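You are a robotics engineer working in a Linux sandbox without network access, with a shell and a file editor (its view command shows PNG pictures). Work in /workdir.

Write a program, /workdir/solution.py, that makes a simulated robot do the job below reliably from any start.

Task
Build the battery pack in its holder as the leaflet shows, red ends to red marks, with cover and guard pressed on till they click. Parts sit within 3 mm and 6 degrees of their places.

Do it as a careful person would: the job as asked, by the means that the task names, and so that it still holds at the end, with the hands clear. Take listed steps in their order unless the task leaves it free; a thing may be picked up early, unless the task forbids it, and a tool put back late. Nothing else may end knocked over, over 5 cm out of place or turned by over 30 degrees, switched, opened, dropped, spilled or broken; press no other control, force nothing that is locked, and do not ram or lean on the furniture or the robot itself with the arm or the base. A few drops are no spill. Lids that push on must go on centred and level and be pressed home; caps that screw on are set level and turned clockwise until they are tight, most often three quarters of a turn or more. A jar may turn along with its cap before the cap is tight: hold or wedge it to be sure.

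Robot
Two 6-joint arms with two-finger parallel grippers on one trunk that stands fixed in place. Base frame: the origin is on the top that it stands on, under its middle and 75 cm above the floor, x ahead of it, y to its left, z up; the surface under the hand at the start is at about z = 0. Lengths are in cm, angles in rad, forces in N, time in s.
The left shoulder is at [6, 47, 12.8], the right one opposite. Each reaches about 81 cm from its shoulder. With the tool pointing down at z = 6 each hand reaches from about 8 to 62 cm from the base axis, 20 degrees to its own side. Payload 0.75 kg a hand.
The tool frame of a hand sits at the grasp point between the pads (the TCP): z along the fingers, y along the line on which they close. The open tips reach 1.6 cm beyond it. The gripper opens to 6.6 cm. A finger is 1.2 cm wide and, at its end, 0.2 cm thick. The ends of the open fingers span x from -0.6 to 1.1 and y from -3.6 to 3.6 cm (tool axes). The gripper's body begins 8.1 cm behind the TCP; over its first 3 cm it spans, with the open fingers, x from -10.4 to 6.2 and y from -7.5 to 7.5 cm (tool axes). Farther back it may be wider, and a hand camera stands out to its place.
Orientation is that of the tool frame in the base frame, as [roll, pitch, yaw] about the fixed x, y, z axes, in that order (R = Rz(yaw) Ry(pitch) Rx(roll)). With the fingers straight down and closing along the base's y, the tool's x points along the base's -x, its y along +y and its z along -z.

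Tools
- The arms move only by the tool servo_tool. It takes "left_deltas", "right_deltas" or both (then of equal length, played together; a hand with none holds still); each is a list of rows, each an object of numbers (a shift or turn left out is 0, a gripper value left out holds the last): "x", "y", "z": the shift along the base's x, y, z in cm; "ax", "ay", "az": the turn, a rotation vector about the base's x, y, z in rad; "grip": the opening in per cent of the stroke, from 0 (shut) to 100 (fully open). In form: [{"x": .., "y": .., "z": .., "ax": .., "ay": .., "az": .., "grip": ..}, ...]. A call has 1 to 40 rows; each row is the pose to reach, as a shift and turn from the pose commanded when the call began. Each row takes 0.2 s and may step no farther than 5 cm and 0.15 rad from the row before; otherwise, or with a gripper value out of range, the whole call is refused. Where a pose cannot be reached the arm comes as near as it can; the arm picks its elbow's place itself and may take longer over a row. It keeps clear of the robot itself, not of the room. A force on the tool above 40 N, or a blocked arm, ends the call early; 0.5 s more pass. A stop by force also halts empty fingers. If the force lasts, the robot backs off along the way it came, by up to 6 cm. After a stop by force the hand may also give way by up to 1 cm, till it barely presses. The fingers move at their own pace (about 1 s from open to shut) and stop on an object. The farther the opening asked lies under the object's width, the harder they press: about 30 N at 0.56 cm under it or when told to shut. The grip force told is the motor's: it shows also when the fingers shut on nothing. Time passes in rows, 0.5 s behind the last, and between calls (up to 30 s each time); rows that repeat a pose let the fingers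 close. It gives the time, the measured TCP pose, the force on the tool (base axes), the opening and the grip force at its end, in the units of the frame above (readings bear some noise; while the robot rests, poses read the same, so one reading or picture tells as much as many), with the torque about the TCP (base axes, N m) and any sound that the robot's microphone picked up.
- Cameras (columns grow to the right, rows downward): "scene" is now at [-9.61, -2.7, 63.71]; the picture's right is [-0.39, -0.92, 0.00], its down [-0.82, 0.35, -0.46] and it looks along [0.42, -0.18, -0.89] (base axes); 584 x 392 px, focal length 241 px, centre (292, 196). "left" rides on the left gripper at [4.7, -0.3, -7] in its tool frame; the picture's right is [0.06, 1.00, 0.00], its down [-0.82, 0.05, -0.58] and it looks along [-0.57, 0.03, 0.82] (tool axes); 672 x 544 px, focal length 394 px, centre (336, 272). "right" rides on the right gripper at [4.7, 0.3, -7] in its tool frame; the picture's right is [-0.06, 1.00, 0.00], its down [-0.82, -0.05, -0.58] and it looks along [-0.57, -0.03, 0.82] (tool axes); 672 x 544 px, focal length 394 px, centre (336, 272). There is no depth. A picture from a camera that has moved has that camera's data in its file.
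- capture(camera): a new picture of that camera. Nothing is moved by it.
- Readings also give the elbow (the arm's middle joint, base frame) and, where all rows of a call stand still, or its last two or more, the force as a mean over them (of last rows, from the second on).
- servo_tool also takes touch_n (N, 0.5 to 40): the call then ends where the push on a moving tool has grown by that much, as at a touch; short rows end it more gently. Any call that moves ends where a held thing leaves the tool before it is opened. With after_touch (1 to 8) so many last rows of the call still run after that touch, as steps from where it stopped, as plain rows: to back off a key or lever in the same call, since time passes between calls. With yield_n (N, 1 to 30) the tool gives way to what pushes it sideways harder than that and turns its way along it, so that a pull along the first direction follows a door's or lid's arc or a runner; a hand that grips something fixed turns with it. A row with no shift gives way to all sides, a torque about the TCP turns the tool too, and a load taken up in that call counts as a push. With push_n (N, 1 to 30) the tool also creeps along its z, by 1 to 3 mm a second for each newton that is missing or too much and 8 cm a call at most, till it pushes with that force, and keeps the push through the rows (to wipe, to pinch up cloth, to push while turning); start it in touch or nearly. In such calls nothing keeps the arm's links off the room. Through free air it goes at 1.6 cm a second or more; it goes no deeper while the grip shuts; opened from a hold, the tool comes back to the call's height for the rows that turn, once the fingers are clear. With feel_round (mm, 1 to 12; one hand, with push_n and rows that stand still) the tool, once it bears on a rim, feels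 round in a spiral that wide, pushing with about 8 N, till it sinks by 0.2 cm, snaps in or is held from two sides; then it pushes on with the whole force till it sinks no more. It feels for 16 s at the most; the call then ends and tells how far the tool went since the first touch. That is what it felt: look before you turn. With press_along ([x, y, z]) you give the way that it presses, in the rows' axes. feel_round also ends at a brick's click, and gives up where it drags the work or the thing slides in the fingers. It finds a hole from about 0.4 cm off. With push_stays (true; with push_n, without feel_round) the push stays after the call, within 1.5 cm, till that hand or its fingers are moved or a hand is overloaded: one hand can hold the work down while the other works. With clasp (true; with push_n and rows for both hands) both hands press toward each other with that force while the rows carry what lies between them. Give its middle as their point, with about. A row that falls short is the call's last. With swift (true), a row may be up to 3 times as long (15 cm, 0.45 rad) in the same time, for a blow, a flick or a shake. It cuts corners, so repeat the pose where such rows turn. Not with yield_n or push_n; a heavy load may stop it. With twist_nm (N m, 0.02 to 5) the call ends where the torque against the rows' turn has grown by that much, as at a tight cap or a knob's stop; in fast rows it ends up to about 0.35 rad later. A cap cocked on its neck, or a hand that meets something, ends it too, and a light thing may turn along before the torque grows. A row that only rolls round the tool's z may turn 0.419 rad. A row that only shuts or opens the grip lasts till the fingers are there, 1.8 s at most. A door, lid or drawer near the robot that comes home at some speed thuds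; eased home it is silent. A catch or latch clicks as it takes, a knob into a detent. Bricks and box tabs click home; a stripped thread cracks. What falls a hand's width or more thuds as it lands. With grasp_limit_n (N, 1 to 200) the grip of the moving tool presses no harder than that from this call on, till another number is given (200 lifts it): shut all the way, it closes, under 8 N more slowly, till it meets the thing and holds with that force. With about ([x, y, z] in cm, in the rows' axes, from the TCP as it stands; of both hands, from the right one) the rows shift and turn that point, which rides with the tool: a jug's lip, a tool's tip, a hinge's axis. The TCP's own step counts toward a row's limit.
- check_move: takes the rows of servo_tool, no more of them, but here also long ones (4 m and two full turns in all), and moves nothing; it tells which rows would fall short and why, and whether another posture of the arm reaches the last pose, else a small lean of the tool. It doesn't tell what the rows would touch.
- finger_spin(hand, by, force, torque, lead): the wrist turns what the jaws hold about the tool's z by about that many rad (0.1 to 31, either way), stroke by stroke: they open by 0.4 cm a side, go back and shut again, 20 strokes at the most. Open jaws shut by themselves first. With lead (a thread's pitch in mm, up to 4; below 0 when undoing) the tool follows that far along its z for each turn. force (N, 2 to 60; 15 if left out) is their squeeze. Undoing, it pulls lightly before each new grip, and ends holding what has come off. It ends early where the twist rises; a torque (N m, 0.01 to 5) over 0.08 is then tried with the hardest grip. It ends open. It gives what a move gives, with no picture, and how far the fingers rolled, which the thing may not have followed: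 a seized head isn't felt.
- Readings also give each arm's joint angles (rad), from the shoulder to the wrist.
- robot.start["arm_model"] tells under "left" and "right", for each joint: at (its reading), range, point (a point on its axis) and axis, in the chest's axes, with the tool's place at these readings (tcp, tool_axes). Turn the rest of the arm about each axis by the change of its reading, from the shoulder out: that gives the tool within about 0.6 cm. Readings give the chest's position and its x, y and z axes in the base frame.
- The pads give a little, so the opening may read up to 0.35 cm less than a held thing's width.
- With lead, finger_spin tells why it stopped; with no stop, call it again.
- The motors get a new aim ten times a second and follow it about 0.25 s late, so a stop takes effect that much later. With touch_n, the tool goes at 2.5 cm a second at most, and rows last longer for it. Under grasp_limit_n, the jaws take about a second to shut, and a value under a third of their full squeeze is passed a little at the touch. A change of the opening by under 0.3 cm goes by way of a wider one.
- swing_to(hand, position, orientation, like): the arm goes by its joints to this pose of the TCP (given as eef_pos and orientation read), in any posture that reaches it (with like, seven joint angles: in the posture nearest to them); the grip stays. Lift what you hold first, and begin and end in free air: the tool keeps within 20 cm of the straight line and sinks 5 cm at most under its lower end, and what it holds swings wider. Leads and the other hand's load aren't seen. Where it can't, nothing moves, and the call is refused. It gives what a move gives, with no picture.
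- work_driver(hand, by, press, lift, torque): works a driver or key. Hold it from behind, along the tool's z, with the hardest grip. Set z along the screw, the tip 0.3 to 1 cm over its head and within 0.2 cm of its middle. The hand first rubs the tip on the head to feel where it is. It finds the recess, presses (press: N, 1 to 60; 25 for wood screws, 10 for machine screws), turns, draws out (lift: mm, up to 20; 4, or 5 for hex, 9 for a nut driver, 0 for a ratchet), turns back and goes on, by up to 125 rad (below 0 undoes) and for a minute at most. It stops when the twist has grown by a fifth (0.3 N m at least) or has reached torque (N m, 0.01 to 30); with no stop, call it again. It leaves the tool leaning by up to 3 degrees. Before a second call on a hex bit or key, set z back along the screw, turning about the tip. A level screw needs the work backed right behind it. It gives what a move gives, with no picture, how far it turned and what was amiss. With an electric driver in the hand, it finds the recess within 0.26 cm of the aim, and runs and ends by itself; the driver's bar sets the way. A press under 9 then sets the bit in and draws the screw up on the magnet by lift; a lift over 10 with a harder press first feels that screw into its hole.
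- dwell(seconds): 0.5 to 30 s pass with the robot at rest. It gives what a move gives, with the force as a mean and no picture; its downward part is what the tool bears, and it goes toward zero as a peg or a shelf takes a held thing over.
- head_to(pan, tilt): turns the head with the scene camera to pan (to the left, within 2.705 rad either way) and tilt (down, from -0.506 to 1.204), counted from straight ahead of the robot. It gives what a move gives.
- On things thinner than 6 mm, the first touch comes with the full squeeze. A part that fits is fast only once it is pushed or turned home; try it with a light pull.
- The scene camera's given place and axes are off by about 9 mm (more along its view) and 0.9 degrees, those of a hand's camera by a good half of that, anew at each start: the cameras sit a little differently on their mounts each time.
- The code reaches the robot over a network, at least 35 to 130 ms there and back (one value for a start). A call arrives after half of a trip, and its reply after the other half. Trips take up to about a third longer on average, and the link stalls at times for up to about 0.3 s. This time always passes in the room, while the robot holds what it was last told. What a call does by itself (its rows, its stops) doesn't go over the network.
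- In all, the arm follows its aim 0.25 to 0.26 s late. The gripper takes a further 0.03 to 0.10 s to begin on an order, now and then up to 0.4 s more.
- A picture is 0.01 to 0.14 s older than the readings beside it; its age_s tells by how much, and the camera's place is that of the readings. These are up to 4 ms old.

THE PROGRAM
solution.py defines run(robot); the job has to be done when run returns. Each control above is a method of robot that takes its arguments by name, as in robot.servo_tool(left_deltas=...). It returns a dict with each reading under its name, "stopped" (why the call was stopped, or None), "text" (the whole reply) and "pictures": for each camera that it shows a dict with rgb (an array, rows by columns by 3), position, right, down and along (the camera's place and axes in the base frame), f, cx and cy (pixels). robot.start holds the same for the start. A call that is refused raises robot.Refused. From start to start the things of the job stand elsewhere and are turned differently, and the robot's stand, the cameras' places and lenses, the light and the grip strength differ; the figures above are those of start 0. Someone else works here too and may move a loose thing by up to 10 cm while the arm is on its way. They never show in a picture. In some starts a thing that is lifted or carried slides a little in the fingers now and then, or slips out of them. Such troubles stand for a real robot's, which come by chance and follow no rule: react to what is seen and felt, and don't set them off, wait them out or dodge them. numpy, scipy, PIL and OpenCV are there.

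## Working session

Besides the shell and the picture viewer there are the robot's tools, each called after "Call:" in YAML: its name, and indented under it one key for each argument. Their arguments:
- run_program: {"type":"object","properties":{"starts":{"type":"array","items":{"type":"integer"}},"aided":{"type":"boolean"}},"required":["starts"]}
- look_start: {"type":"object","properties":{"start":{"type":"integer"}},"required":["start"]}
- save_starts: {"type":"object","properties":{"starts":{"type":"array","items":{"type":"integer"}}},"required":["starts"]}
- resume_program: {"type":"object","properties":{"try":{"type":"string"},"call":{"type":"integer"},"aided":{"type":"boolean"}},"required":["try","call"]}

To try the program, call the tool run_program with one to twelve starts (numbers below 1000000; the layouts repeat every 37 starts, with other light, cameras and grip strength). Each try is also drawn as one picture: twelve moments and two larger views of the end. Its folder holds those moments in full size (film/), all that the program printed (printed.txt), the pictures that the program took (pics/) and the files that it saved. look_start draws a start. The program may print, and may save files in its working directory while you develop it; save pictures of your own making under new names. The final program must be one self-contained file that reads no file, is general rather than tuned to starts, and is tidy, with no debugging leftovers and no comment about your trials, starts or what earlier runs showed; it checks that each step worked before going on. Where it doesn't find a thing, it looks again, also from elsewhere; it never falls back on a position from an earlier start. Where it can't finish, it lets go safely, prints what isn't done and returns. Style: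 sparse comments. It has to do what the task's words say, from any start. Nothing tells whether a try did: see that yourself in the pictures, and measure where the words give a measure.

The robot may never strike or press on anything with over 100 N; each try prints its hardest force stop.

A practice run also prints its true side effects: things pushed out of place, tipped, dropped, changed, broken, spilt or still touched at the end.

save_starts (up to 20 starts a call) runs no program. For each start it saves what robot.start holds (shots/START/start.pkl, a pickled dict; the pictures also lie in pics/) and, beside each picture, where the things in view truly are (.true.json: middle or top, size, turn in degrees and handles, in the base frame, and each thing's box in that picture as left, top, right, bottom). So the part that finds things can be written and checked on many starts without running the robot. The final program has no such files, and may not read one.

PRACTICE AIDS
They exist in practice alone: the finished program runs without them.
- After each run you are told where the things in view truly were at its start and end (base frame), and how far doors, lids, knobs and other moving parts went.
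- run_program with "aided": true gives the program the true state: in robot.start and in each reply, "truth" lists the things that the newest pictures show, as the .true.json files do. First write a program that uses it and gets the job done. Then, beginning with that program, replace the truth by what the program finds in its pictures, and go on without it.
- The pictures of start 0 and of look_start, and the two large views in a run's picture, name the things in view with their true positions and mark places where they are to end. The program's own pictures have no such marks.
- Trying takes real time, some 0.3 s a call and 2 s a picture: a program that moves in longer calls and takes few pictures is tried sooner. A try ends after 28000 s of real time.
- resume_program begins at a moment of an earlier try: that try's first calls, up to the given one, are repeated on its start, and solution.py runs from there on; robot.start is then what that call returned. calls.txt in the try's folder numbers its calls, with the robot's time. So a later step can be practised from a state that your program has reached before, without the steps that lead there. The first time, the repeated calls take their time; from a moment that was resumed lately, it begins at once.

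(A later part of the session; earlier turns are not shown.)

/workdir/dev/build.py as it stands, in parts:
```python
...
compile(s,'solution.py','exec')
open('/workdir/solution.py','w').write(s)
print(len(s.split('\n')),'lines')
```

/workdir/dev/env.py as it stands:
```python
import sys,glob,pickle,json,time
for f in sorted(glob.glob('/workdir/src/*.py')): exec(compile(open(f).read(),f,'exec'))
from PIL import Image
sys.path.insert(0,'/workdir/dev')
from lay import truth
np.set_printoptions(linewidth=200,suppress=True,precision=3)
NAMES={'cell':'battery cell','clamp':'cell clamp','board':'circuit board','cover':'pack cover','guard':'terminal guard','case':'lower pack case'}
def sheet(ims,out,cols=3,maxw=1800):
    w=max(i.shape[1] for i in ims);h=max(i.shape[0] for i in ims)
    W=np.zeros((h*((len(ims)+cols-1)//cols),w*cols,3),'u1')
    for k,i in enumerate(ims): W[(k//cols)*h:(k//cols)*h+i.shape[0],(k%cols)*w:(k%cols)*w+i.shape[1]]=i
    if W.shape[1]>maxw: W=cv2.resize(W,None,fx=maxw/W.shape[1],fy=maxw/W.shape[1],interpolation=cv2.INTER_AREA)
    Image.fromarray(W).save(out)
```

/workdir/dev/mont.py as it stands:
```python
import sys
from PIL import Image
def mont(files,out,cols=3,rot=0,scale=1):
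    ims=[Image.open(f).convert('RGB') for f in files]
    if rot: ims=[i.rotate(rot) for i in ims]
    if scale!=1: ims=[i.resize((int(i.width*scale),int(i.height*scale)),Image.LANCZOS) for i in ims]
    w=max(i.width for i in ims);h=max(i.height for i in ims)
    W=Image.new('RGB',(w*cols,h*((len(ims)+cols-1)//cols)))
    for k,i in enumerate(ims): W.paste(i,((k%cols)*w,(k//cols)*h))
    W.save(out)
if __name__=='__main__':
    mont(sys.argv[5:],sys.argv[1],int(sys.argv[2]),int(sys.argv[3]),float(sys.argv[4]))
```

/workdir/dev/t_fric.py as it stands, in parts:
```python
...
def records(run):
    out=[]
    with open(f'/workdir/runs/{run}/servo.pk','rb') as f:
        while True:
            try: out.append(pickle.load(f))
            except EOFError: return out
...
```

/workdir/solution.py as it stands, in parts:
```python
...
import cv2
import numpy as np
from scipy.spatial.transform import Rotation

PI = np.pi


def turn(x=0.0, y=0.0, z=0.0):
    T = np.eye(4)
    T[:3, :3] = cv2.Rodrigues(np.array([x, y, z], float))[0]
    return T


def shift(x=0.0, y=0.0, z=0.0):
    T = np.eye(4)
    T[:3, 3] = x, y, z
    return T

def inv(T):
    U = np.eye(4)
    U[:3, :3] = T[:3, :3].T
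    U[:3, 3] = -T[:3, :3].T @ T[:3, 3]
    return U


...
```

Call:
run_program:
  starts: [1,27]

```text
start 1: the program ran to its end; ended at 998 s after 797 calls; force stops 0; side effects: none; picture: runs/015_start1/film.png
truly, at the start (base frame, cm): battery cell middle [22.8, 33.8, 1.7], turned -82.0 degrees; battery cell middle [23.5, 29.2, 1.7], turned -82.0 degrees; battery cell middle [24.1, 24.6, 1.7], turned -82.0 degrees; battery cell middle [24.8, 20.1, 1.7], turned -82.0 degrees; battery cell middle [25.4, 15.5, 1.7], turned -82.0 degrees; cell clamp middle [34.2, 35.4, 0.5], turned -116.0 degrees; circuit board middle [41.3, -3.5, 1.0], turned 63.0 degrees; pack cover middle [23.9, -29.2, 2.8], turned 47.0 degrees; terminal guard middle [26.3, -42.3, 0.8], turned 27.0 degrees; lower pack case middle [27.0, -4.0, 3.3], turned -90.0 degrees; cell cradle middle [24.1, 24.7, 0.6], turned -82.0 degrees; battery pack leaflet middle [52.8, 29.0, 13.3], turned -93.0 degrees; stereo camera leaflet middle [59.1, -28.0, 13.3], turned 90.0 degrees
truly, at the end (base frame, cm): battery cell middle [26.9, -4.0, 2.9], turned 90.0 degrees; battery cell middle [26.9, -1.8, 2.9], turned -90.0 degrees; battery cell middle [26.9, -6.3, 2.9], turned 90.0 degrees; battery cell middle [27.0, 0.5, 2.9], turned 90.0 degrees; battery cell middle [26.9, -8.5, 2.9], turned -90.0 degrees; cell clamp middle [26.9, -4.0, 4.3], turned 90.0 degrees; pack cover middle [27.0, -4.0, 4.8], turned -90.0 degrees; terminal guard middle [27.0, -4.0, 7.1], turned -90.0 degrees; cell cradle middle [24.0, 25.0, 0.6], turned -82.0 degrees; battery pack leaflet middle [52.8, 29.0, 13.3], turned -93.0 degrees; stereo camera leaflet middle [59.1, -28.0, 13.3], turned 90.0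 degrees
0.07  0.18 -1.04 -2.03 -0.8  -0.59]
 953.0 plan guard right 0.0 pick [ 0.    0.37  1.9  -2.22  2.22  0.  ] width 3.3 True
 957.9 locate guard q=0.95 n=202 f097_150 at [26.46 -3.39  6.4 ] d [-0.01 -0.07  0.05 -0.72  0.09 -0.09]
 959.5   settle 0 [ 0.   -0.11 -0.09 -0.48  0.43  0.04]
 960.5   creep [ 0.21 -0.3  -1.88 -0.38 -0.35 -0.29] F [0.1 1.7 2.7] w 4.88
 961.5   creep [-0.05 -0.07 -1.23  0.32 -0.04 -0.06] F [-0.4 -0.6  2.5] w 4.88
 962.6   creep [-0.07  0.05 -0.69  0.22  0.13  0.29] F [-0.9  1.8  2.3] w 4.88
 963.6   creep [-0.01 -0.04 -0.13 -0.24  0.03  0.09] F [0.6 1.  1.7] w 4.88
 964.7   creep [-0.04 -0.04  0.04 -0.25  0.04 -0.01] F [0.4 0.5 2.1] w 4.88
 966.5 grasp guard left -0.04 width 3.19 [ 0.04 -0.01  0.25 -0.03 -0.12 -0.22]
 969.6 held guard q=0.78 n=126 f098_151 at [26.68 -3.36  9.59] d [-0.01 -0.03  0.02 -0.    0.37 -0.26]
 969.6 case q=0.94 n=108 f098_152 at [26.41 -3.34 -0.13] d [-0.04  0.05 -0.13 -0.03  0.01 -0.01]
 969.6   calib right chi 6.0 local [-0.03  0.04 -0.12 -0.02  0.01 -0.  ]
 972.6   creep [ 0.13 -0.07 -1.02 -0.3   0.25 -0.5 ] F [ 4.  9. -1.] w 3.19
 973.6   creep [-0.08  0.11 -0.55 -0.56  0.35  0.21] F [ 3.7  8.3 -0.2] w 3.19
 974.7   creep [-0.1   0.24 -0.03  0.36  0.1   0.19] F [-1.7 -4.4  0.4] w 3.19
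 974.7 held guard q=0.76 n=153 f099_153 at [26.52 -3.56  7.86] d [ 0.    0.04 -0.05  2.27 -0.24 -0.07]
 974.7 case q=0.87 n=93 f099_154 at [26.44 -3.39 -0.02] d [-0.    0.01 -0.02  0.1  -0.19 -0.14]
 974.7   calib right chi 5.7 local [-0.    0.01 -0.01  0.08 -0.17 -0.14]
 977.7   settle 2 [-0.03 -0.03  0.06  0.13 -0.21  0.06]
 978.8   creep [-0.08  0.15  0.21  0.51 -0.06 -0.33] F [0.6 0.1 0.9] w 3.19
 979.9   creep [-0.17  0.01 -0.17  0.    0.25  0.09] F [2.5 2.1 7.2] w 3.19
 980.9   creep [-0.15 -0.04 -0.16 -0.27 -0.16  0.29] F [2.6 4.1 9.2] w 3.19
 981.9   creep [0.08 0.02 0.19 0.02 0.14 0.02] F [2.3 2.8 3.8] w 3.19
 983.0   creep [ 0.07 -0.02 -1.47 -0.04  0.2   0.03] F [ 1.8 -0.2  1.9] w 3.19
 984.0   creep [ 0.07 -0.01 -1.27 -0.15  0.32  0.06] F [3.2 1.7 3.6] w 3.19
 985.1   creep [ 0.09 -0.04 -1.   -0.04  0.27 -0.04] F [2.4 0.4 2.7] w 3.19
 986.2   creep [ 0.07 -0.03 -0.72 -0.15  0.33 -0.01] F [3.6 1.9 4.4] w 3.19
 987.3 REPLY None ['heard: snap']
 987.3   creep [ 0.05 -0.   -0.6  -0.1   0.46 -0.12] F [2.1 0.5 9.9] w 3.19
 987.3 pushed guard [-0.03  0.01  0.    0.1  -0.46  0.12] [2.1 0.5 9.9] clicks 2
 987.3 peek guard q=0.79 n=154 f100_155 at [26.39 -3.42  6.3 ] d [-0.03  0.04 -0.04 -1.81 -0.47  0.18]
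 992.4 DONE guard

start 27: the program ran to its end; ended at 614 s after 475 calls; force stops 1, the hardest at 43 N; side effects: none; picture: runs/015_start27/film.png
truly, at the start (base frame, cm): battery cell middle [13.7, 36.2, 1.7], turned -86.0 degrees; battery cell middle [14.0, 31.6, 1.7], turned -86.0 degrees; battery cell middle [14.3, 27.0, 1.7], turned -86.0 degrees; battery cell middle [14.6, 22.4, 1.7], turned -86.0 degrees; battery cell middle [14.8, 17.8, 1.7], turned -86.0 degrees; cell clamp middle [27.1, 26.6, 0.5], turned 76.0 degrees; circuit board middle [14.0, -33.7, 1.0], turned -157.0 degrees; pack cover middle [32.8, -26.2, 2.8], turned -16.0 degrees; terminal guard middle [33.3, -37.1, 0.8], turned 98.0 degrees; lower pack case middle [27.0, 1.0, 3.3], turned -90.0 degrees; stereo camera leaflet middle [59.1, -23.0, 13.3], turned 90.0 degrees; battery pack leaflet middle [58.5, 28.3, 13.3], turned -94.0 degrees; cell cradle middle [14.3, 27.1, 0.6], turned -86.0 degrees
truly, at the end (base frame, cm): battery cell middle [27.1, 1.0, 2.9], turned 90.0 degrees; battery cell middle [27.0, 3.3, 2.9], turned -90.0 degrees; battery cell middle [27.0, -1.1, 2.9], turned 90.0 degrees; battery cell middle [26.9, 5.5, 2.9], turned 90.0 degrees; battery cell middle [27.0, -3.4, 2.9], turned -90.0 degrees; cell clamp middle [27.0, 1.0, 4.3], turned -90.0 degrees; pack cover middle [27.0, 1.0, 4.8], turned -90.0 degrees; terminal guard middle [27.0, 1.0, 7.1], turned 90.0 degrees; cell cradle middle [14.2, 27.6, 0.6], turned -86.0 degrees; battery pack leaflet middle [58.5, 28.3, 13.3], turned -94.0 degrees; stereo camera leaflet middle [59.1, -23.0, 13.3], turned 90.0 degrees
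99 -0.12  0.15 -0.06  0.32]
 565.1 plan guard right 0.0 pick [ 0.    0.37  1.9  -2.22  2.22  0.  ] width 3.3 True
 567.6 locate guard q=0.72 n=202 f058_091 at [ 32.78 -37.24  -0.13] d [-0.03  0.01 -0.01 -0.33  0.23  0.06]
 568.9   settle 0 [ 0.01  0.    0.06 -0.23  0.12  0.04]
 570.0   creep [-0.01  0.08 -1.6   0.35 -0.45 -0.09] F [ 0.  -0.3  1.7] w 4.9
 571.0   creep [-0.09 -0.08 -1.05 -0.05 -0.1   0.  ] F [1.7 0.3 3.7] w 4.9
 572.1   creep [-0.02 -0.06 -0.5  -0.08  0.01 -0.01] F [ 1.5 -0.6  2.3] w 4.9
 573.1   creep [-0.01 -0.05  0.06 -0.09  0.   -0.14] F [0.5 0.5 3.3] w 4.9
 575.0 grasp guard left -0.06 width 3.18 [ 0.   -0.04  0.1   0.02  0.14  0.26]
 582.6 held guard q=0.78 n=156 f059_092 at [26.75  0.95  9.47] d [-0.   -0.05 -0.05 -1.03  0.11 -0.07]
 582.6 case q=0.97 n=164 f059_093 at [26.66  0.96 -0.15] d [-0.03  0.13 -0.15  0.38  0.46 -0.11]
 582.6   calib right chi 5.0 local [-0.02  0.1  -0.13  0.34  0.28 -0.1 ]
 585.5   creep [ 0.07 -0.01 -1.01 -0.45 -0.19  0.35] F [ 4.  11.6  2.2] w 3.18
 586.6   creep [-0.04  0.1  -0.55 -0.32  0.19 -0.28] F [3.7 9.1 0.2] w 3.18
 587.6   creep [-0.2   0.06 -0.26 -0.48  0.68  0.25] F [4.7 9.4 1.5] w 3.18
 588.6   creep [ 0.07  0.04  0.26 -0.85 -0.02  0.08] F [ 3.8 11.1  0.6] w 3.18
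 588.6 held guard q=0.77 n=155 f060_094 at [26.63  0.89  7.6 ] d [ 0.    0.   -0.    0.19 -0.09 -0.04]
 588.6 case q=0.93 n=68 f060_095 at [26.68  0.9  -0.05] d [-0.    0.07 -0.05 -0.04 -0.05 -0.01]
 588.6   calib right chi 5.1 local [-0.    0.06 -0.05 -0.02 -0.04 -0.01]
 592.9   settle 3 [ 0.   -0.01  0.01  0.12 -0.47  0.15]
 594.0   creep [-0.23  0.07  0.01  0.31  0.1   0.17] F [1.5 3.1 3.1] w 3.18
 595.1   creep [-0.1   0.02 -0.12  0.19  0.    0.38] F [1.9 4.6 8.3] w 3.18
 596.1   creep [ 0.11 -0.04  0.09  0.13 -0.07 -0.14] F [3.3 2.7 2.9] w 3.18
 597.2   creep [ 0.09 -0.04 -1.51  0.08  0.05 -0.14] F [3.2 2.3 2.6] w 3.18
 598.2   creep [ 0.09 -0.02 -1.28  0.02 -0.01 -0.15] F [2.7 1.9 2.8] w 3.18
 599.3   creep [ 0.11 -0.04 -1.08 -0.09 -0.01 -0.16] F [2.4 1.7 3.9] w 3.18
 600.3   creep [ 0.12 -0.05 -0.9  -0.09 -0.01 -0.17] F [2.1 0.4 4. ] w 3.18
 601.4   creep [ 0.1  -0.05 -0.71 -0.15  0.11 -0.17] F [1.9 0.7 4.4] w 3.18
 602.4 REPLY None ['heard: snap']
 602.4   creep [ 0.08  0.02 -0.59 -0.09  0.1  -0.23] F [ 2.6  1.8 12.9] w 3.18
 602.4 pushed guard [-0.08 -0.02 -0.01  0.09 -0.1   0.23] [ 2.6  1.8 12.9] clicks 2
 602.4 peek guard q=0.73 n=156 f061_096 at [26.61  0.89  6.23] d [-0.02  0.03 -0.06 -0.27 -0.33  0.16]
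 607.7 DONE guard
```

```bash
cd /workdir; cat > dev/ev.sh <<'E'
#!/bin/bash
# notable events of a run
sed -n '/votes/,$p' /workdir/runs/$1/printed.txt | grep -v "calib\| case q\|creep\|settle\|slide\|peek" | cut -c1-${2:-135}
E
chmod +x dev/ev.sh; dev/ev.sh 015_start1 | grep -v "plan\|held" | head -120
```

```text
  81.4 votes [ 14. -14.  16. -15.  15.] parts [('cell', array([24.5, 24.9])), ('cell', array([23.1, 34.1])), ('cell', array([23.7, 29.3
  89.3 locate cell q=0.91 n=120 f010_013 at [25.42 15.34  1.66] d [-0.16 -0.31 -0.04  0.1  -0.02  0.29]
  91.7 locate cell q=0.87 n=120 f011_014 at [25.46 15.31  1.67] d [ 0.03  0.03  0.02 -0.77 -0.    0.05]
 100.0 grasp cell left -0.03 width 1.69 [ 0.05 -0.1   0.06 -0.25 -0.22 -0.03]
 131.7 level cell q=0.57 n=100 f015_021 at [26.91 -8.66  2.91] d [ 0.01  0.07 -0.   -0.   -0.    0.  ]
 131.7 inspect cell q=0.89 n=102 f015_022 at [26.77 -8.62  3.12] d [-0.03 -0.07  0.21 -2.78 -0.01  0.66]
 146.3 locate cell q=0.95 n=106 f016_023 at [26.36 -7.91  3.15] d [-0.71 -0.4   0.01  1.35 -0.26  1.49]
 150.1 locate cell q=0.91 n=86 f017_024 at [26.5  -7.84  3.16] d [-0.06  0.14  0.01 -0.17  0.01 -0.13]
 159.6 grasp cell left 0.15 width 1.68 [-0.06 -0.02 -0.16 -0.2   0.04  0.12]
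 193.0 level cell q=0.93 n=83 f021_031 at [26.31 -7.88  2.86] d [ 0.04 -0.11  0.   -0.    0.   -0.  ]
 193.0 inspect cell q=0.91 n=104 f021_032 at [26.21 -7.97  3.11] d [ 0.13 -0.22  0.25 -2.27 -0.03  0.51]
 193.0 DONE cell
 204.2 locate cell q=0.88 n=124 f022_033 at [24.87 20.02  1.54] d [-0.79 -0.58 -0.15  0.63  0.01  0.34]
 207.5 locate cell q=0.89 n=124 f023_034 at [24.78 20.03  1.64] d [ 0.02  0.09  0.1   0.34 -0.01  0.15]
 214.8 grasp cell left -0.06 width 1.69 [-0.03 -0.07  0.09 -0.44 -0.44 -0.23]
 216.2 DROPPED cell [22.49 19.93  5.29] None
 225.7 locate cell q=0.97 n=112 f024_035 at [24.48 20.14  1.53] d [-0.08  0.21  1.03  0.34 -0.02 -0.43]
 231.2 locate cell q=0.88 n=124 f025_036 at [24.48 20.24  1.56] d [ 0.1  -0.01  0.03  0.36  0.    0.14]
 235.6 locate cell q=0.88 n=124 f026_037 at [24.48 20.24  1.62] d [-0.01  0.01  0.06  0.11 -0.05  0.06]
 244.2 grasp cell left -0.14 width 1.7 [-0.08 -0.03  0.17 -0.17  0.01 -0.18]
 285.4 level cell q=0.81 n=87 f030_044 at [26.82  0.15  3.03] d [ 0.02 -0.12  0.   -0.   -0.    0.  ]
 285.4 inspect cell q=0.86 n=102 f030_045 at [26.92  0.2   3.17] d [-0.04 -0.01  0.14  3.65 -0.14  1.73]
 285.4 DONE cell
 294.5 locate cell q=0.89 n=127 f031_046 at [24.14 24.75  1.53] d [ 0.29 -0.11 -1.07  0.23 -0.    0.15]
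 297.1 locate cell q=0.85 n=123 f032_047 at [24.07 24.73  1.66] d [ 0.01 -0.07  0.13 -0.23 -0.   -0.11]
 305.2 grasp cell left 0.04 width 1.69 [ 0.04  0.02  0.02 -0.14 -0.1   0.32]
 345.3 level cell q=0.73 n=71 f036_054 at [26.81 -6.57  2.91] d [ 0.    0.03  0.    0.   -0.    0.  ]
 345.3 inspect cell q=0.94 n=73 f036_055 at [26.93 -6.57  3.35] d [-0.   -0.09  0.44 -1.79  0.    0.14]
 363.4 locate cell q=0.78 n=118 f037_056 at [26.13 -5.78  3.36] d [0.79 0.81 0.04 2.22 0.39 1.14]
 367.1 locate cell q=0.83 n=86 f038_057 at [26.29 -5.7   3.02] d [ 0.08 -0.17 -0.34  2.92  5.95  0.27]
 373.9 grasp cell left 0.49 width 2.24 [ 0.01 -0.03 -0.49  0.08  0.02 -0.08]
 379.1 locate cell q=0.96 n=103 f039_058 at [26.24 -5.67  3.1 ] d [ 0.03  0.06  0.07  0.27 -0.56 -0.14]
 382.8 locate cell q=0.84 n=86 f040_059 at [26.34 -5.64  3.19] d [ 0.01 -0.1   0.1  -0.65  0.   -0.14]
 390.1 grasp cell left 0.29 width 1.69 [-0.03 -0.17 -0.29 -0.62  0.1  -0.03]
 424.9 level cell q=0.92 n=102 f044_066 at [26.25 -5.7   2.92] d [ 0.   0.1  0.   0.  -0.   0. ]
 424.9 inspect cell q=0.85 n=120 f044_067 at [26.11 -5.81  3.25] d [-0.1   0.25  0.33  3.28 -0.03  0.81]
 424.9 DONE cell
 435.1 locate cell q=0.88 n=124 f045_068 at [23.61 29.18  1.5 ] d [-0.86 -0.99 -0.11  0.71  0.01  0.13]
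 437.5 locate cell q=0.89 n=122 f046_069 at [23.55 29.19  1.59] d [ 0.02  0.06  0.09  0.54 -0.   -0.  ]
 447.2 grasp cell left -0.16 width 1.69 [ 0.07 -0.06  0.17 -0.51 -0.1  -0.1 ]
 484.0 level cell q=0.82 n=120 f050_076 at [27.02 -2.08  2.96] d [ 0.04 -0.06  0.    0.    0.    0.  ]
 484.0 inspect cell q=0.85 n=115 f050_077 at [26.87 -1.98  3.24] d [ 0.13  0.09  0.28  4.02  0.01 -1.21]
 484.0 DONE cell
 491.0 locate cell q=0.90 n=124 f051_078 at [22.98 33.78  1.47] d [-0.26  0.03 -0.03  0.65 -0.    0.08]
 493.5 locate cell q=0.89 n=122 f052_079 at [22.93 33.78  1.51] d [ 0.01  0.05  0.04  0.42  0.02 -0.08]
 501.8 grasp cell left -0.08 width 1.69 [ 0.09  0.08  0.12 -0.    0.25 -0.54]
 540.3 level cell q=0.81 n=65 f056_086 at [26.82 -4.19  2.99] d [-0.12 -0.1  -0.   -0.   -0.    0.  ]
 540.3 inspect cell q=0.94 n=67 f056_087 at [26.89 -4.14  3.08] d [-0.16 -0.02  0.09  3.12 -0.14  2.12]
 540.3 DONE cell
 548.0 locate clamp q=0.98 n=178 f057_088 at [34.34 35.07 -0.2 ] d [-0.25  1.16 -0.2   0.78  0.01  3.34]
 550.9 locate clamp q=0.00 n=135 f058_089 at [34.34 35.07 -0.2 ] d [ 0. -0.  0.  0.  0. -0.]
 553.9 locate clamp q=0.82 n=242 f059_090 at [35.27 28.16 -0.13] d [-3.94  5.75 -0.   -0.14 -0.46  0.09]
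 557.5 locate clamp q=0.97 n=137 f060_091 at [35.31 28.03 -0.21] d [-0.09  0.1  -0.08 -0.15  0.11 -0.02]
 563.5 grasp clamp left -0.03 width 2.27 [ 0.2   0.08  0.09 -0.12 -0.62  0.45]
 590.6 pushed clamp [ 0.05 -0.04 -0.05 -0.03 -0.24 -0.18] [ 2.3 -5.9 13.5] clicks 0
 609.9 level clamp q=0.94 n=60 f064_098 at [26.91 -4.3   3.9 ] d [ 0.01 -0.   -0.   -0.   -0.    0.02]
 609.9 inspect clamp q=0.94 n=63 f064_099 at [27.02 -4.36  4.35] d [ 0.12 -0.06  0.45 -4.88  0.14  1.2 ]
 609.9 DONE clamp
 630.5 locate board q=0.98 n=268 f065_100 at [40.59 -2.65  0.03] d [ 1.37 -0.45  0.03 -0.07  0.1   4.17]
 634.4 locate board q=0.86 n=302 f066_101 at [40.61 -2.66 -0.04] d [-0.01 -0.   -0.06  0.56 -0.36  0.08]
 645.5 grasp board left -0.37 width 2.08 [0.03 0.02 0.35 0.11 0.37 0.08]
 677.2 pushed board [-0.04  0.08 -0.1   0.34  0.42 -0.06] [ 0.   1.1 14.1] clicks 0
 686.6 level board q=0.74 n=311 f070_108 at [26.38 -3.45  4.77] d [-0.   -0.02 -0.   -0.    0.   -0.28]
 686.6 inspect board q=0.87 n=315 f070_109 at [26.42 -3.41  4.63] d [ 0.04  0.03 -0.15 -0.01 -1.18 -0.33]
 686.6 DONE board
 694.0 locate cover q=0.93 n=246 f071_110 at [ 23.71 -28.67   0.2 ] d [ 0.81 -0.64  0.2   0.54  0.29  2.95]
 696.5 locate cover q=0.90 n=191 f072_111 at [ 23.71 -28.64   0.2 ] d [ 0.03 -0.02 -0.   -0.09  0.    0.03]
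 704.9 grasp cover left -0.08 width 2.51 [ 0.08 -0.02  0.06  0.1   0.   -0.03]
 737.8 REPLY None ['heard: snap']
 737.8 pushed cover [ 0.09  0.16  0.06  0.68 -0.16 -0.16] [0.7 1.2 5.6] clicks 1
 742.9 DONE cover
 748.9 locate guard q=0.96 n=208 f076_117 at [ 26.42 -41.65   0.14] d [ 0.75  0.47  0.14 -2.38  2.92 87.84]
 751.2 locate guard q=0.93 n=208 f077_118 at [ 26.44 -41.64   0.1 ] d [ 0.   -0.03 -0.04 -0.05 -1.16 -0.07]
 759.6 grasp guard left 0.02 width 3.78 [-0.07  0.08  0.06  0.06  0.   -0.08]
 796.9 pushed guard [ 0.18  0.56  1.07  2.7  -1.16  0.07] [-1.9 -0.9 32.3] clicks 1
 829.4 pushed guard [-0.09  0.34  0.52  1.67 -0.18 -0.24] [-10.2 -11.5  34.8] clicks 1
 855.5 pushed guard [ 0.3   0.16 -0.58 -0.46 -0.21 -0.58] [-10.7  -2.7  13.2] clicks 1
 887.3 pushed guard [ 0.    0.03  0.23  1.26 -0.85 -0.3 ] [-7.2 -6.6 28.1] clicks 1
 917.4 pushed guard [ 0.18  0.15  0.54  8.45 -3.33 -0.04] [-8.  -9.7 25.5] clicks 1
 940.9 pushed guard [ 0.14  0.01  0.25  0.79 -0.79  0.1 ] [-8.4 -6.3 27.4] clicks 1
 953.0 locate guard q=0.98 n=202 f096_149 at [26.47 -3.32  6.35] d [ 0.07  0.18 -1.04 -2.03 -0.8  -0.59]
 957.9 locate guard q=0.95 n=202 f097_150 at [26.46 -3.39  6.4 ] d [-0.01 -0.07  0.05 -0.72  0.09 -0.09]
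 966.5 grasp guard left -0.04 width 3.19 [ 0.04 -0.01  0.25 -0.03 -0.12 -0.22]
 987.3 REPLY None ['heard: snap']
 987.3 pushed guard [-0.03  0.01  0.    0.1  -0.46  0.12] [2.1 0.5 9.9] clicks 2
 992.4 DONE guard
```

```bash
cd /workdir; grep -n -B12 -A8 "REPLY [^N]" runs/015_start27/printed.txt | cut -c1-170; dev/ev.sh 015_start27 | grep "plan\|CHECK\|DONE\|DROP" | cut -c1-110
```

```text
273- 435.6 CHECK 22 right hand would fall short: row 22 (row 22: the arm would m ... (row 22: the arm would meet the robot's body; short by 1.3 cm and 0.0 rad; no clear p
274- 435.6 plan board right 0.8 pick [-0.6   0.    2.14  3.13 -0.    0.24] width 2.18 True
275- 442.2 locate board q=0.87 n=369 f046_073 at [ 13.43 -33.84  -0.11] d [ 0.23 -1.02 -0.11  0.21  0.14  0.74]
276- 442.2 plan board right 1.19 pick [-0.83  0.    2.1   3.11 -0.    0.47] width 2.18 True
277- 444.7 locate board q=0.83 n=310 f047_074 at [ 13.42 -33.83  -0.14] d [-0.01 -0.   -0.03  0.19  0.03  0.1 ]
278- 447.3   settle 1 [-0.06  0.04 -0.04  0.62 -0.2  -0.24]
279- 448.4   creep [ 0.25 -0.58 -1.88 -0.31 -0.22 -0.07] F [-1.   1.8  2.3] w 3.8
280- 449.4   creep [ 0.18 -0.48 -1.42 -0.38  0.12  0.34] F [0.  1.2 2.6] w 3.8
281- 450.4   creep [ 0.13 -0.25 -0.83 -0.    0.06 -0.15] F [-0.1  1.2  2.9] w 3.8
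282- 451.5   creep [ 0.   -0.   -0.27  0.    0.04 -0.17] F [-0.4  1.5  4.2] w 3.8
283- 452.5   creep [-0.01 -0.    0.04 -0.03 -0.04  0.12] F [-0.5  1.2  3.4] w 3.8
284- 454.4 grasp board left -0.04 width 2.08 [-0.06  0.1   0.21  0.37 -0.13  0.29]
285: 461.6 REPLY stopped in row 2 (right hand): the force on the tool passed its limit at 43 N (the readings are from after the stop); the commanded pose is now the measu
286- 462.7 held board q=0.77 n=215 f048_075 at [25.1   0.72  6.26] d [-0.73  0.02 -0.62  0.55 32.61 -2.45]
287- 462.7 case q=0.75 n=293 f048_076 at [26.66  0.76  0.01] d [ 0.04  0.04  0.01 -0.6   0.4  -0.17]
288- 462.7   calib right chi 2.9 local [ 0.02  0.03  0.   -0.48  0.37 -0.14]
289- 467.2   creep [ 0.02  0.23 -0.12  0.36  0.02  0.09] F [-0.4 -7.7 -0.1] w 2.11
290- 468.3   creep [ 0.1  -0.07 -0.06 -0.04 -0.34 -0.27] F [-1.8 -7.3  0. ] w 2.11
291- 469.4   creep [-0.03 -0.05 -0.01  0.09  0.14  0.18] F [-0.3 -8.7  1.1] w 2.11
292- 469.4 held board q=0.81 n=213 f049_077 at [26.72  0.88  5.78] d [-0.01  0.    0.01 -0.21  0.24 -0.01]
293- 469.4 case q=0.49 n=306 f049_078 at [26.62  0.77  0.  ] d [-0.03  0.01  0.    0.01  0.1   0.01]
  84.2 plan cell left 1.08 pick [-0.   -2.27  1.3  -2.14  2.14  0.16] width 1.8 True
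  91.0 plan cell left 1.04 pick [-0.   -2.27  1.3  -2.14  2.14  0.16] width 1.8 True
 136.2 DONE cell
 136.2 plan cell left 1.07 pick [ 0.    2.27  1.3   2.14  2.14 -0.16] width 1.8 True
 142.4 plan cell left 1.04 pick [ 0.    2.27  1.3   2.14  2.14 -0.16] width 1.8 True
 196.9 DONE cell
 196.9 plan cell left 0.75 pick [ 0.    2.03  1.2   2.22  2.22 -0.  ] width 1.8 True
 202.7 plan cell left 0.72 pick [ 0.    2.03  1.2   2.22  2.22 -0.  ] width 1.8 True
 252.2 DONE cell
 252.2 plan cell left 0.87 pick [-0.   -2.77  1.2   2.22  2.22 -0.  ] width 1.8 True
 259.4 plan cell left 0.83 pick [-0.   -2.77  1.2   2.22  2.22 -0.  ] width 1.8 True
 303.9 DONE cell
 303.9 CHECK 18 left hand would fall short: row 18 (row 18: the arm would me ... (row 18: the arm would meet t
 303.9 CHECK 19 left hand would fall short: row 19 (row 19: the arm would me ... (row 19: the arm would meet t
 303.9 CHECK 19 left hand would fall short: row 19 (row 19: the arm would me ... (row 19: the arm would meet t
 303.9 CHECK 19 left hand would fall short: row 19 (row 19: the arm would me ... (row 19: the arm would meet t
 303.9 plan cell left 2.7 pick [-0.57 -3.    1.05  1.95  2.03  0.66] width 1.8 True
 312.1 CHECK 10 left hand would fall short: row 10 (row 10: the arm would me ... (row 10: the arm would meet t
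 312.1 CHECK 7 left hand would fall short: row 7 (row 7: the arm would meet ... (row 7: the arm would meet the
 312.1 plan cell left 2.53 pick [-0.58 -2.77  1.05  1.94  1.94  0.5 ] width 1.8 True
 374.0 DONE cell
 374.0 plan clamp left 0.02 pick [ 0.    0.37  1.8  -2.22  2.22  0.  ] width 2.4 True
 380.2 plan clamp left 0.12 pick [ 0.    0.37  1.8  -2.22  2.22  0.  ] width 2.4 True
 427.6 DONE clamp
 435.6 CHECK 12 right hand would fall short: row 12 (row 12: the arm would m ... (row 12: the arm would meet t
 435.6 CHECK 13 right hand would fall short: row 13 (row 13: the arm would m ... (row 13: the arm would meet t
 435.6 CHECK 14 right hand would fall short: row 14 (row 14: the arm would m ... (row 14: the arm would meet t
 435.6 CHECK 18 right hand would fall short: row 18 (row 18: the arm would m ... (row 18: the arm would meet t
 435.6 CHECK 22 right hand would fall short: row 22 (row 22: the arm would m ... (row 22: the arm would meet t
 435.6 plan board right 0.8 pick [-0.6   0.    2.14  3.13 -0.    0.24] width 2.18 True
 442.2 plan board right 1.19 pick [-0.83  0.    2.1   3.11 -0.    0.47] width 2.18 True
 491.1 DONE board
 491.1 plan cover right 0.02 pick [-0.37  0.    5.75 -3.14  0.    0.  ] width 3.16 True
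 508.0 plan cover right 0.0 pick [-0.37  0.    5.75 -3.14  0.    0.  ] width 3.16 True
 559.1 DONE cover
 559.1 plan guard right 0.06 pick [ 0.    0.37  1.9  -2.22  2.22  0.  ] width 3.3 True
 565.1 plan guard right 0.0 pick [ 0.    0.37  1.9  -2.22  2.22  0.  ] width 3.3 True
 607.7 DONE guard
```

```bash
cd /workdir; cat > dev/sv.py <<'E'
import sys; sys.path.insert(0,'/workdir/dev')
from t_fric import *
run,t0,t1=sys.argv[1],float(sys.argv[2]),float(sys.argv[3])
np.set_printoptions(precision=2)
for a,r in records(run):
    if t0<=r['time']<=t1:
        k=[x for x in a if x.endswith('deltas')][0]; n=k.split('_')[0]; l=a[k][-1]
        print(r['time'],n,len(a[k]),'d',np.array([l[x] for x in ('x','y','z','ax','ay','az')]),'at',r[n+'_eef_pos'],np.round(r[n+'_orientation'],2),'F',r[n+'_wrist_force'],'w',r[n+'_gripper_width'],'q',np.round(r[n+'_joint angles'],2)[[0,1,3,4,5,6]] if 'q' in sys.argv else '',r['stopped'] or '')
        if 'rows' in sys.argv:
            for l in a[k]: print('     ',np.array([l[x] for x in ('x','y','z','ax','ay','az')]))
E
python3 dev/sv.py 015_start27 452 468 q rows; R=runs/015_start27;  python3 dev/mont.py tmp/m.jpg 3 0 0.75 $R/f047_074* $R/f048_075* $R/f049_077* runs/015_start1/f078* runs/015_start1/f079*held* ; grep -A45 "759.6 grasp" runs/015_start1/printed.txt | cut -c1-130
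```

```text
452.5 right 2 d [ 0.01 -0.   -0.28  0.   -0.   -0.01] at [12.98, -32.3, 1.99] [-3.12 -0.26 -1.2 ] F [-0.5, 1.2, 3.4] w 3.8 q [ 1.33 -0.21  2.61 -0.21  0.96 -0.48] 
      [ 0.01 -0.   -0.28  0.   -0.   -0.01]
      [ 0.01 -0.   -0.28  0.   -0.   -0.01]
454.4 right 4 d [0. 0. 0. 0. 0. 0.] at [13.03, -32.4, 1.82] [-3.12 -0.27 -1.2 ] F [-1.7, -1.1, 4.3] w 2.08 q [ 1.33 -0.2   2.61 -0.21  0.96 -0.48] 
      [0. 0. 0. 0. 0. 0.]
      [0. 0. 0. 0. 0. 0.]
      [0. 0. 0. 0. 0. 0.]
      [0. 0. 0. 0. 0. 0.]
455.9 right 4 d [-0.    0.4   3.05  0.03 -0.    0.  ] at [12.96, -32.46, 4.33] [-3.12 -0.27 -1.21] F [0.0, -0.9, -5.6] w 2.08 q [ 1.33 -0.29  2.57 -0.19  1.08 -0.5 ] 
      [ 0.02  0.46  1.36  0.02 -0.    0.  ]
      [ 0.01  0.43  2.21  0.02 -0.    0.  ]
      [-0.    0.4   3.05  0.03 -0.    0.  ]
      [-0.    0.4   3.05  0.03 -0.    0.  ]
460.7 right 20 d [12.86 33.75  3.51 -0.02 -0.02  1.18] at [24.59, 0.99, 8.68] [-3.13 -0.25 -0.06] F [-16.5, -29.4, 16.3] w 2.1 q [ 1.29  0.55  1.26 -0.25  1.27 -1.73] 
      [-0.   -0.01  1.82  0.    0.    0.  ]
      [-0.01 -0.01  3.63  0.    0.    0.  ]
      [-0.01 -0.02  5.45  0.    0.    0.  ]
      [ 0.97  2.28  5.04 -0.01  0.01  0.09]
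      [1.83 4.55 4.99 0.   0.01 0.16]
      [2.68 6.82 4.94 0.01 0.02 0.24]
      [3.54 9.09 4.9  0.01 0.02 0.32]
      [ 4.4  11.36  4.85  0.02  0.02  0.4 ]
      [ 5.25 13.62  4.81  0.02  0.02  0.48]
      [ 6.11 15.89  4.76  0.02  0.02  0.56]
      [ 6.96 18.16  4.72  0.03  0.02  0.64]
      [ 7.81 20.42  4.67  0.02  0.01  0.71]
      [ 8.67 22.69  4.63  0.02  0.01  0.79]
      [ 9.5  24.83  4.59  0.01  0.01  0.87]
      [10.35 27.09  4.54  0.01 -0.    0.95]
      [11.2  29.36  4.5   0.   -0.01  1.03]
      [12.05 31.62  4.45 -0.01 -0.02  1.11]
      [12.91 33.87  4.41 -0.02 -0.03  1.18]
      [12.86 33.75  3.51 -0.02 -0.02  1.18]
      [12.86 33.75  3.51 -0.02 -0.02  1.18]
461.6 right 2 d [ 1.26  0.76  0.83  0.03 -0.05  0.04] at [24.92, 0.93, 8.72] [-3.13 -0.26 -0.05] F [1.5, 3.1, 3.5] w 2.11 q [ 1.29  0.55  1.26 -0.26  1.27 -1.73] stopped in row 2 (right hand): the force on the tool passed its limit at 43 N (the readings are from after the stop); the commanded pose is now the measured one
      [ 1.26  0.76  0.83  0.03 -0.05  0.04]
      [ 1.26  0.76  0.83  0.03 -0.05  0.04]
462.7 right 2 d [ 1.05  0.51  1.31  0.05 -0.05  0.03] at [25.04, 1.48, 9.01] [-3.1  -0.27 -0.05] F [-2.8, 3.7, 2.5] w 2.11 q [ 1.29  0.54  1.27 -0.27  1.23 -1.73] 
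      [ 1.05  0.51  1.31  0.05 -0.05  0.03]
      [ 1.05  0.51  1.31  0.05 -0.05  0.03]
466.1 right 7 d [-0.23 -0.21 -2.04 -0.07 -0.57  0.05] at [25.43, 1.53, 8.65] [ 3.14 -0.86  0.07] F [0.7, 0.5, 1.1] w 2.11 q [ 1.48  0.56  1.48 -0.96  1.17 -1.3 ] 
      [-0.3   0.12 -0.03 -0.   -0.1   0.01]
      [-0.3   0.12 -0.07 -0.01 -0.19  0.02]
      [-0.3   0.12 -0.12 -0.01 -0.29  0.02]
      [-0.31 -0.06 -1.98 -0.05 -0.38  0.04]
      [-0.27 -0.19 -2.01 -0.06 -0.48  0.05]
      [-0.23 -0.21 -2.04 -0.07 -0.57  0.05]
      [-0.23 -0.21 -2.04 -0.07 -0.57  0.05]
467.2 right 2 d [-0.39  0.13 -0.32  0.02  0.02 -0.04] at [25.06, 1.22, 7.95] [-3.14 -0.85  0.02] F [-0.4, -7.7, -0.1] w 2.11 q [ 1.48  0.57  1.47 -0.94  1.18 -1.27] 
      [-0.39  0.13 -0.32  0.02  0.02 -0.04]
      [-0.39  0.13 -0.32  0.02  0.02 -0.04]
 759.6 grasp guard left 0.02 width 3.78 [-0.07  0.08  0.06  0.06  0.   -0.08]
 773.4 held guard q=0.74 n=161 f078_119 at [26.54 -3.19  9.54] d [ 0.04  0.    0.01  0.1  -3.15 -0.09]
 773.4 case q=0.67 n=232 f078_120 at [26.36 -3.35  0.01] d [-0.03  0.05  0.01  0.14  0.09  0.02]
 773.4   calib right chi 6.8 local [-0.02  0.03  0.    0.09  0.07  0.02]
 777.4   creep [ 0.02  0.19 -1.1  -0.09 -0.27  0.03] F [-2.5 -5.9  0.2] w 3.78
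 778.4   creep [-0.17 -0.19 -0.6  -0.33  0.36 -0.02] F [-0.5 -1.   1.7] w 3.78
 779.5   creep [ 0.19  0.18  0.14  0.51 -0.41 -0.01] F [0.7 1.2 2.4] w 3.78
 779.5 held guard q=0.74 n=160 f079_121 at [26.19 -3.58  7.86] d [-0.   -0.   -0.   -0.04  0.01 -0.02]
 779.5 case q=0.75 n=205 f079_122 at [26.41 -3.38  0.05] d [ 0.    0.01  0.05 -0.27  0.06 -0.04]
 779.5   calib right chi 6.7 local [-0.    0.01  0.04 -0.18  0.06 -0.03]
 783.4   settle 2 [-0.02 -0.02 -0.04  0.    0.14 -0.18]
 784.4   creep [ 0.02 -0.01 -0.01  0.21 -0.05  0.33] F [-1.2 -2.4  1.2] w 3.78
 785.5   creep [-0.03 -0.12 -0.15 -0.21  0.13  0.11] F [1.2 1.1 1.2] w 3.78
 786.5   creep [-0.   -0.08 -0.05 -0.11  0.1  -0.29] F [1.5 3.4 7.9] w 3.78
 787.5   creep [-0.01 -0.1  -1.79 -0.29  0.15 -0.28] F [ 2.3  4.3 12.7] w 3.78
 788.5   creep [-0.03 -0.16 -1.79 -0.52  0.26 -0.26] F [ 1.4  4.  14.8] w 3.78
 789.6   creep [-0.03 -0.19 -1.8  -0.81  0.36 -0.23] F [ 2.1  4.4 16.1] w 3.78
 790.6   creep [-0.06 -0.19 -1.79 -1.1   0.42 -0.21] F [ 1.1  2.7 18.2] w 3.78
 791.7   creep [-0.06 -0.22 -1.79 -1.5   0.63 -0.17] F [ 0.5  2.8 20.1] w 3.78
 792.7   creep [-0.09 -0.28 -1.8  -1.73  0.74 -0.16] F [ 0.   1.4 22.6] w 3.78
 793.8   creep [-0.1  -0.31 -1.79 -2.02  0.85 -0.13] F [-0.2  2.2 23.4] w 3.8
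 794.8   creep [-0.11 -0.38 -1.68 -2.25  0.9  -0.11] F [ 0.4  2.1 26.8] w 3.8
 795.8   creep [-0.12 -0.43 -1.64 -2.54  1.01 -0.08] F [-0.3  2.3 28.8] w 3.81
 796.9   creep [-0.13 -0.48 -1.66 -2.72  1.12 -0.07] F [-1.9 -0.9 32.3] w 3.82
 796.9 pushed guard [ 0.18  0.56  1.07  2.7  -1.16  0.07] [-1.9 -0.9 32.3] clicks 1
 796.9 peek guard q=0.73 n=162 f080_123 at [26.57 -2.82  7.51] d [ 0.05  0.48  1.19  0.13 -0.85 -0.08]
 799.3 held guard q=0.81 n=95 f081_124 at [26.5  -3.25  7.73] d [ 0.1   0.02  0.39 -0.9  17.05 -1.07]
 799.3 case q=0.78 n=130 f081_125 at [26.44 -3.33 -0.06] d [ 0.03  0.06 -0.06  0.36  0.36  0.16]
 799.3   calib right chi 5.9 local [ 0.03  0.05 -0.06  0.27  0.29  0.17]
 802.3 held guard q=0.84 n=93 f082_126 at [26.19 -3.61  7.24] d [-0.01 -0.01 -0.02 -0.69  0.4   0.15]
 802.3 case q=0.19 n=273 f082_127 at [26.48 -3.45 -0.03] d [ 0.05 -0.05 -0.03 -0.23  0.16  0.66]
 807.5   settle 3 [-0.22 -0.22 -0.98 -0.91  1.01 -0.62]
 808.5   creep [ 0.02 -0.06 -0.81 -1.21  0.46  0.33] F [ 3.2  6.6 -1. ] w 3.81
 809.5   creep [ 0.14  0.15 -0.08  0.35 -0.24 -0.17] F [-2.4 -5.6  0.3] w 3.81
 810.6   creep [-0.07  0.01 -0.09 -0.05  0.25  0.16] F [-0.4 -3.4  1.2] w 3.81
 811.6   creep [-0.03 -0.1  -0.06 -0.22  0.13 -0.06] F [ 0.2 -1.6  2.8] w 3.81
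 812.7   creep [-0.01 -0.08 -0.   -0.27  0.02 -0.07] F [ 0.1 -0.2  1.6] w 3.81
 813.7   creep [ 0.   -0.03 -0.25 -0.17  0.1  -0.26] F [1.3 5.8 9.4] w 3.8
 814.8   creep [-0.01 -0.01 -0.24 -0.17  0.1  -0.25] F [1.8 3.7 8.7] w 3.8
 815.9   creep [ 0.01  0.03 -0.24 -0.18  0.07  0.47] F [-2.  -2.   7.3] w 3.8
 816.9   creep [ 0.    0.03 -0.22 -0.05  0.04 -0.06] F [-1.5 -4.   7.9] w 3.8
 818.0   creep [ 0.01  0.03 -0.14  0.07  0.04 -0.02] F [-0.5 -2.2 10.3] w 3.8
 819.0   creep [-0.02 -0.02 -0.11 -0.15 -0.14  0.03] F [-1.  -2.6 12.4] w 3.8
 820.0   creep [-0.05 -0.05 -1.85 -0.32 -0.08 -0.01] F [-2.8 -2.9 15.3] w 3.8
 821.1   creep [-0.06 -0.07 -1.83 -0.32 -0.08 -0.01] F [-2.7 -5.6 17.3] w 3.8
 822.1   creep [-0.05 -0.09 -1.74 -0.53 -0.09  0.06] F [-4.7 -3.8 23.9] w 3.8
```

View /workdir/tmp/m.jpg

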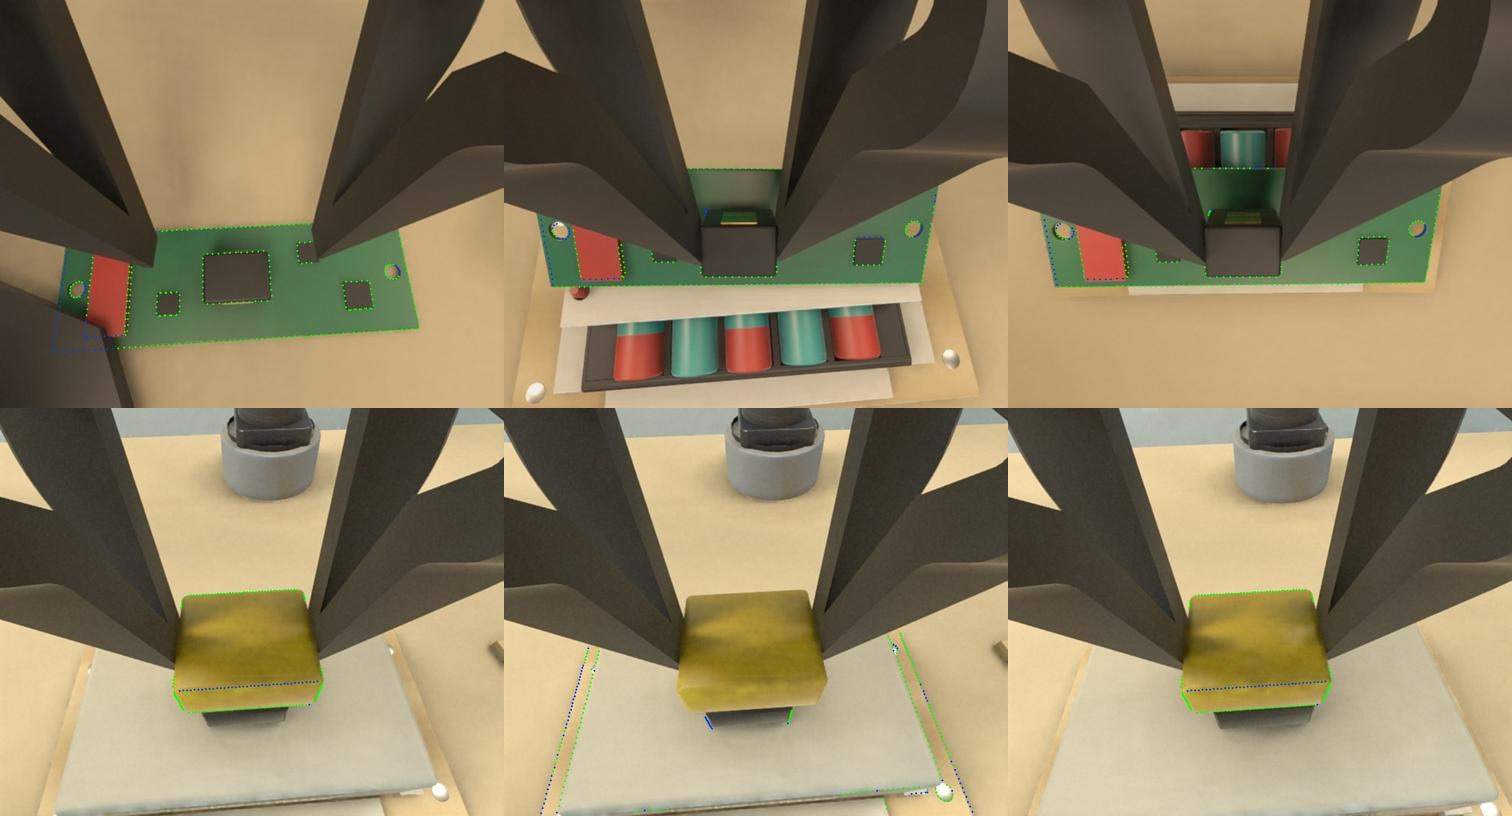

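```bash
cd /workdir; awk '$2>454 && $2<461' runs/015_start27/calls.txt; awk '$2>784 && $2<789' runs/015_start1/calls.txt; python3 - <<'E'
import sys; sys.path.insert(0,'/workdir/dev')
from t_fric import *
for a,r in records('015_start27'):
    if r['time']==460.7: rows=a['right_deltas']
    if r['time']==461.6: print(r['text'])
open('/workdir/solution.py','w').write('ROWS='+repr(rows)+'''
import numpy as np
from scipy.spatial.transform import Rotation as R
def run(robot):
    robot.capture(camera='right')
    last=dict(x=0,y=0,z=0,ax=0,ay=0,az=0)
    for a,b in ((0,2),(2,3),(3,5),(5,8),(8,11),(11,14),(14,16)):
        rows=[]
        for r in ROWS[a:b]:
            v=(R.from_rotvec([r['ax'],r['ay'],r['az']])*R.from_rotvec([last['ax'],last['ay'],last['az']]).inv()).as_rotvec()
            rows.append(dict(x=r['x']-last['x'],y=r['y']-last['y'],z=r['z']-last['z'],ax=v[0],ay=v[1],az=v[2]))
        last=ROWS[b-1]
        o=robot.servo_tool(right_deltas=rows)
        print(o['time'],o['right_eef_pos'],o['right_wrist_force'],o['right_gripper_width'],o['stopped'])
        robot.capture(camera='right')
''')
E
```

```text
357 454.4 s servo_tool
358 455.9 s servo_tool
359 456.0 s check_move
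360 460.7 s servo_tool
605 784.4 s servo_tool
606 785.5 s servo_tool
607 786.5 s servo_tool
608 787.5 s servo_tool
609 788.5 s servo_tool
time: 461.6
left_eef_pos: [25.32, 46.52, 15.26]
left_orientation: [-3.126, 0.029, 3.108]
left_wrist_force: [0.7, -0.3, 0.1]
left_ft_torque: [-0.04, 0.04, 0.0]
left_gripper_width: 6.58
left_grasp_force: 0.2
left_joint angles: [0.009, -0.55, 0.0, 2.33, 0.016, 1.332, -0.028]
left_elbow: [-4.61, 47.1, 41.5]
right_eef_pos: [24.92, 0.93, 8.72]
right_orientation: [-3.133, -0.257, -0.054]
right_wrist_force: [1.5, 3.1, 3.5]
right_ft_torque: [0.17, -0.14, -0.02]
right_gripper_width: 2.11
right_grasp_force: 33.0
right_joint angles: [1.29, 0.553, 0.0, 1.258, -0.26, 1.272, -1.728]
right_elbow: [11.8, -26.99, 35.21]
right joints allow a turn about the tool's z of: [4.712, -1.222]
chest position: [-0.01, 0.01, 12.8]
chest axes: [[1.0, 0.0001, 0.0], [-0.0001, 1.0, 0.0], [0.0, 0.0, 1.0]]
head pan, tilt: [0.0, 1.08]
stops so far: 1, the hardest at 43 N
stopped in row 2 (right hand): the force on the tool passed its limit at 43 N (the readings are from after the stop); the commanded pose is now the measured one
```

Call:
resume_program:
  try: "015_start27"
  call: 359

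```text
start 27: the program ran to its end; ended at 465 s after 15 calls; force stops 0; side effects: cells board is still touched; picture: runs/016_start27/film.png
truly, at the start (base frame, cm): battery cell middle [13.7, 36.2, 1.7], turned -86.0 degrees; battery cell middle [14.0, 31.6, 1.7], turned -86.0 degrees; battery cell middle [14.3, 27.0, 1.7], turned -86.0 degrees; battery cell middle [14.6, 22.4, 1.7], turned -86.0 degrees; battery cell middle [14.8, 17.8, 1.7], turned -86.0 degrees; cell clamp middle [27.1, 26.6, 0.5], turned 76.0 degrees; circuit board middle [14.0, -33.7, 1.0], turned -157.0 degrees; pack cover middle [32.8, -26.2, 2.8], turned -16.0 degrees; terminal guard middle [33.3, -37.1, 0.8], turned 98.0 degrees; lower pack case middle [27.0, 1.0, 3.3], turned -90.0 degrees; stereo camera leaflet middle [59.1, -23.0, 13.3], turned 90.0 degrees; battery pack leaflet middle [58.5, 28.3, 13.3], turned -94.0 degrees; cell cradle middle [14.3, 27.1, 0.6], turned -86.0 degrees
truly, at the end (base frame, cm): battery cell middle [27.1, 0.9, 2.9], turned 90.0 degrees; battery cell middle [27.0, 3.2, 2.9], turned -90.0 degrees; battery cell middle [27.1, -1.3, 2.9], turned 90.0 degrees; battery cell middle [27.0, 5.4, 2.9], turned 90.0 degrees; battery cell middle [27.1, -3.5, 2.9], turned -90.0 degrees; cell clamp middle [27.1, 0.9, 4.3], turned -90.0 degrees; circuit board middle [25.3, -3.5, 6.9], turned -99.0 degrees; pack cover middle [32.8, -26.2, 2.8], turned -16.0 degrees; terminal guard middle [33.3, -37.1, 0.8], turned 98.0 degrees; lower pack case middle [27.1, 0.9, 3.3], turned -90.0 degrees; cell cradle middle [14.2, 27.6, 0.6], turned -86.0 degrees; battery pack leaflet middle [58.5, 28.3, 13.3], turned -94.0 degrees; stereo camera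 leaflet middle [59.1, -23.0, 13.3], turned 90.0 degrees
457.2 [13.0, -32.44, 7.83] [-1.4, 0.0, -4.6] 2.12 None
458.2 [13.08, -32.37, 9.61] [-0.3, 0.9, -4.5] 2.12 None
459.4 [14.82, -27.89, 9.67] [-1.5, -5.4, -1.1] 2.12 None
460.8 [17.39, -21.07, 9.42] [-1.0, -4.3, -1.6] 2.12 None
462.2 [19.81, -14.34, 9.21] [-1.8, -6.0, -0.7] 2.12 None
463.6 [22.35, -7.52, 8.89] [-2.7, -6.3, -0.7] 2.08 None
464.9 [24.13, -2.96, 8.77] [-2.2, -6.7, -1.7] 2.08 None
```

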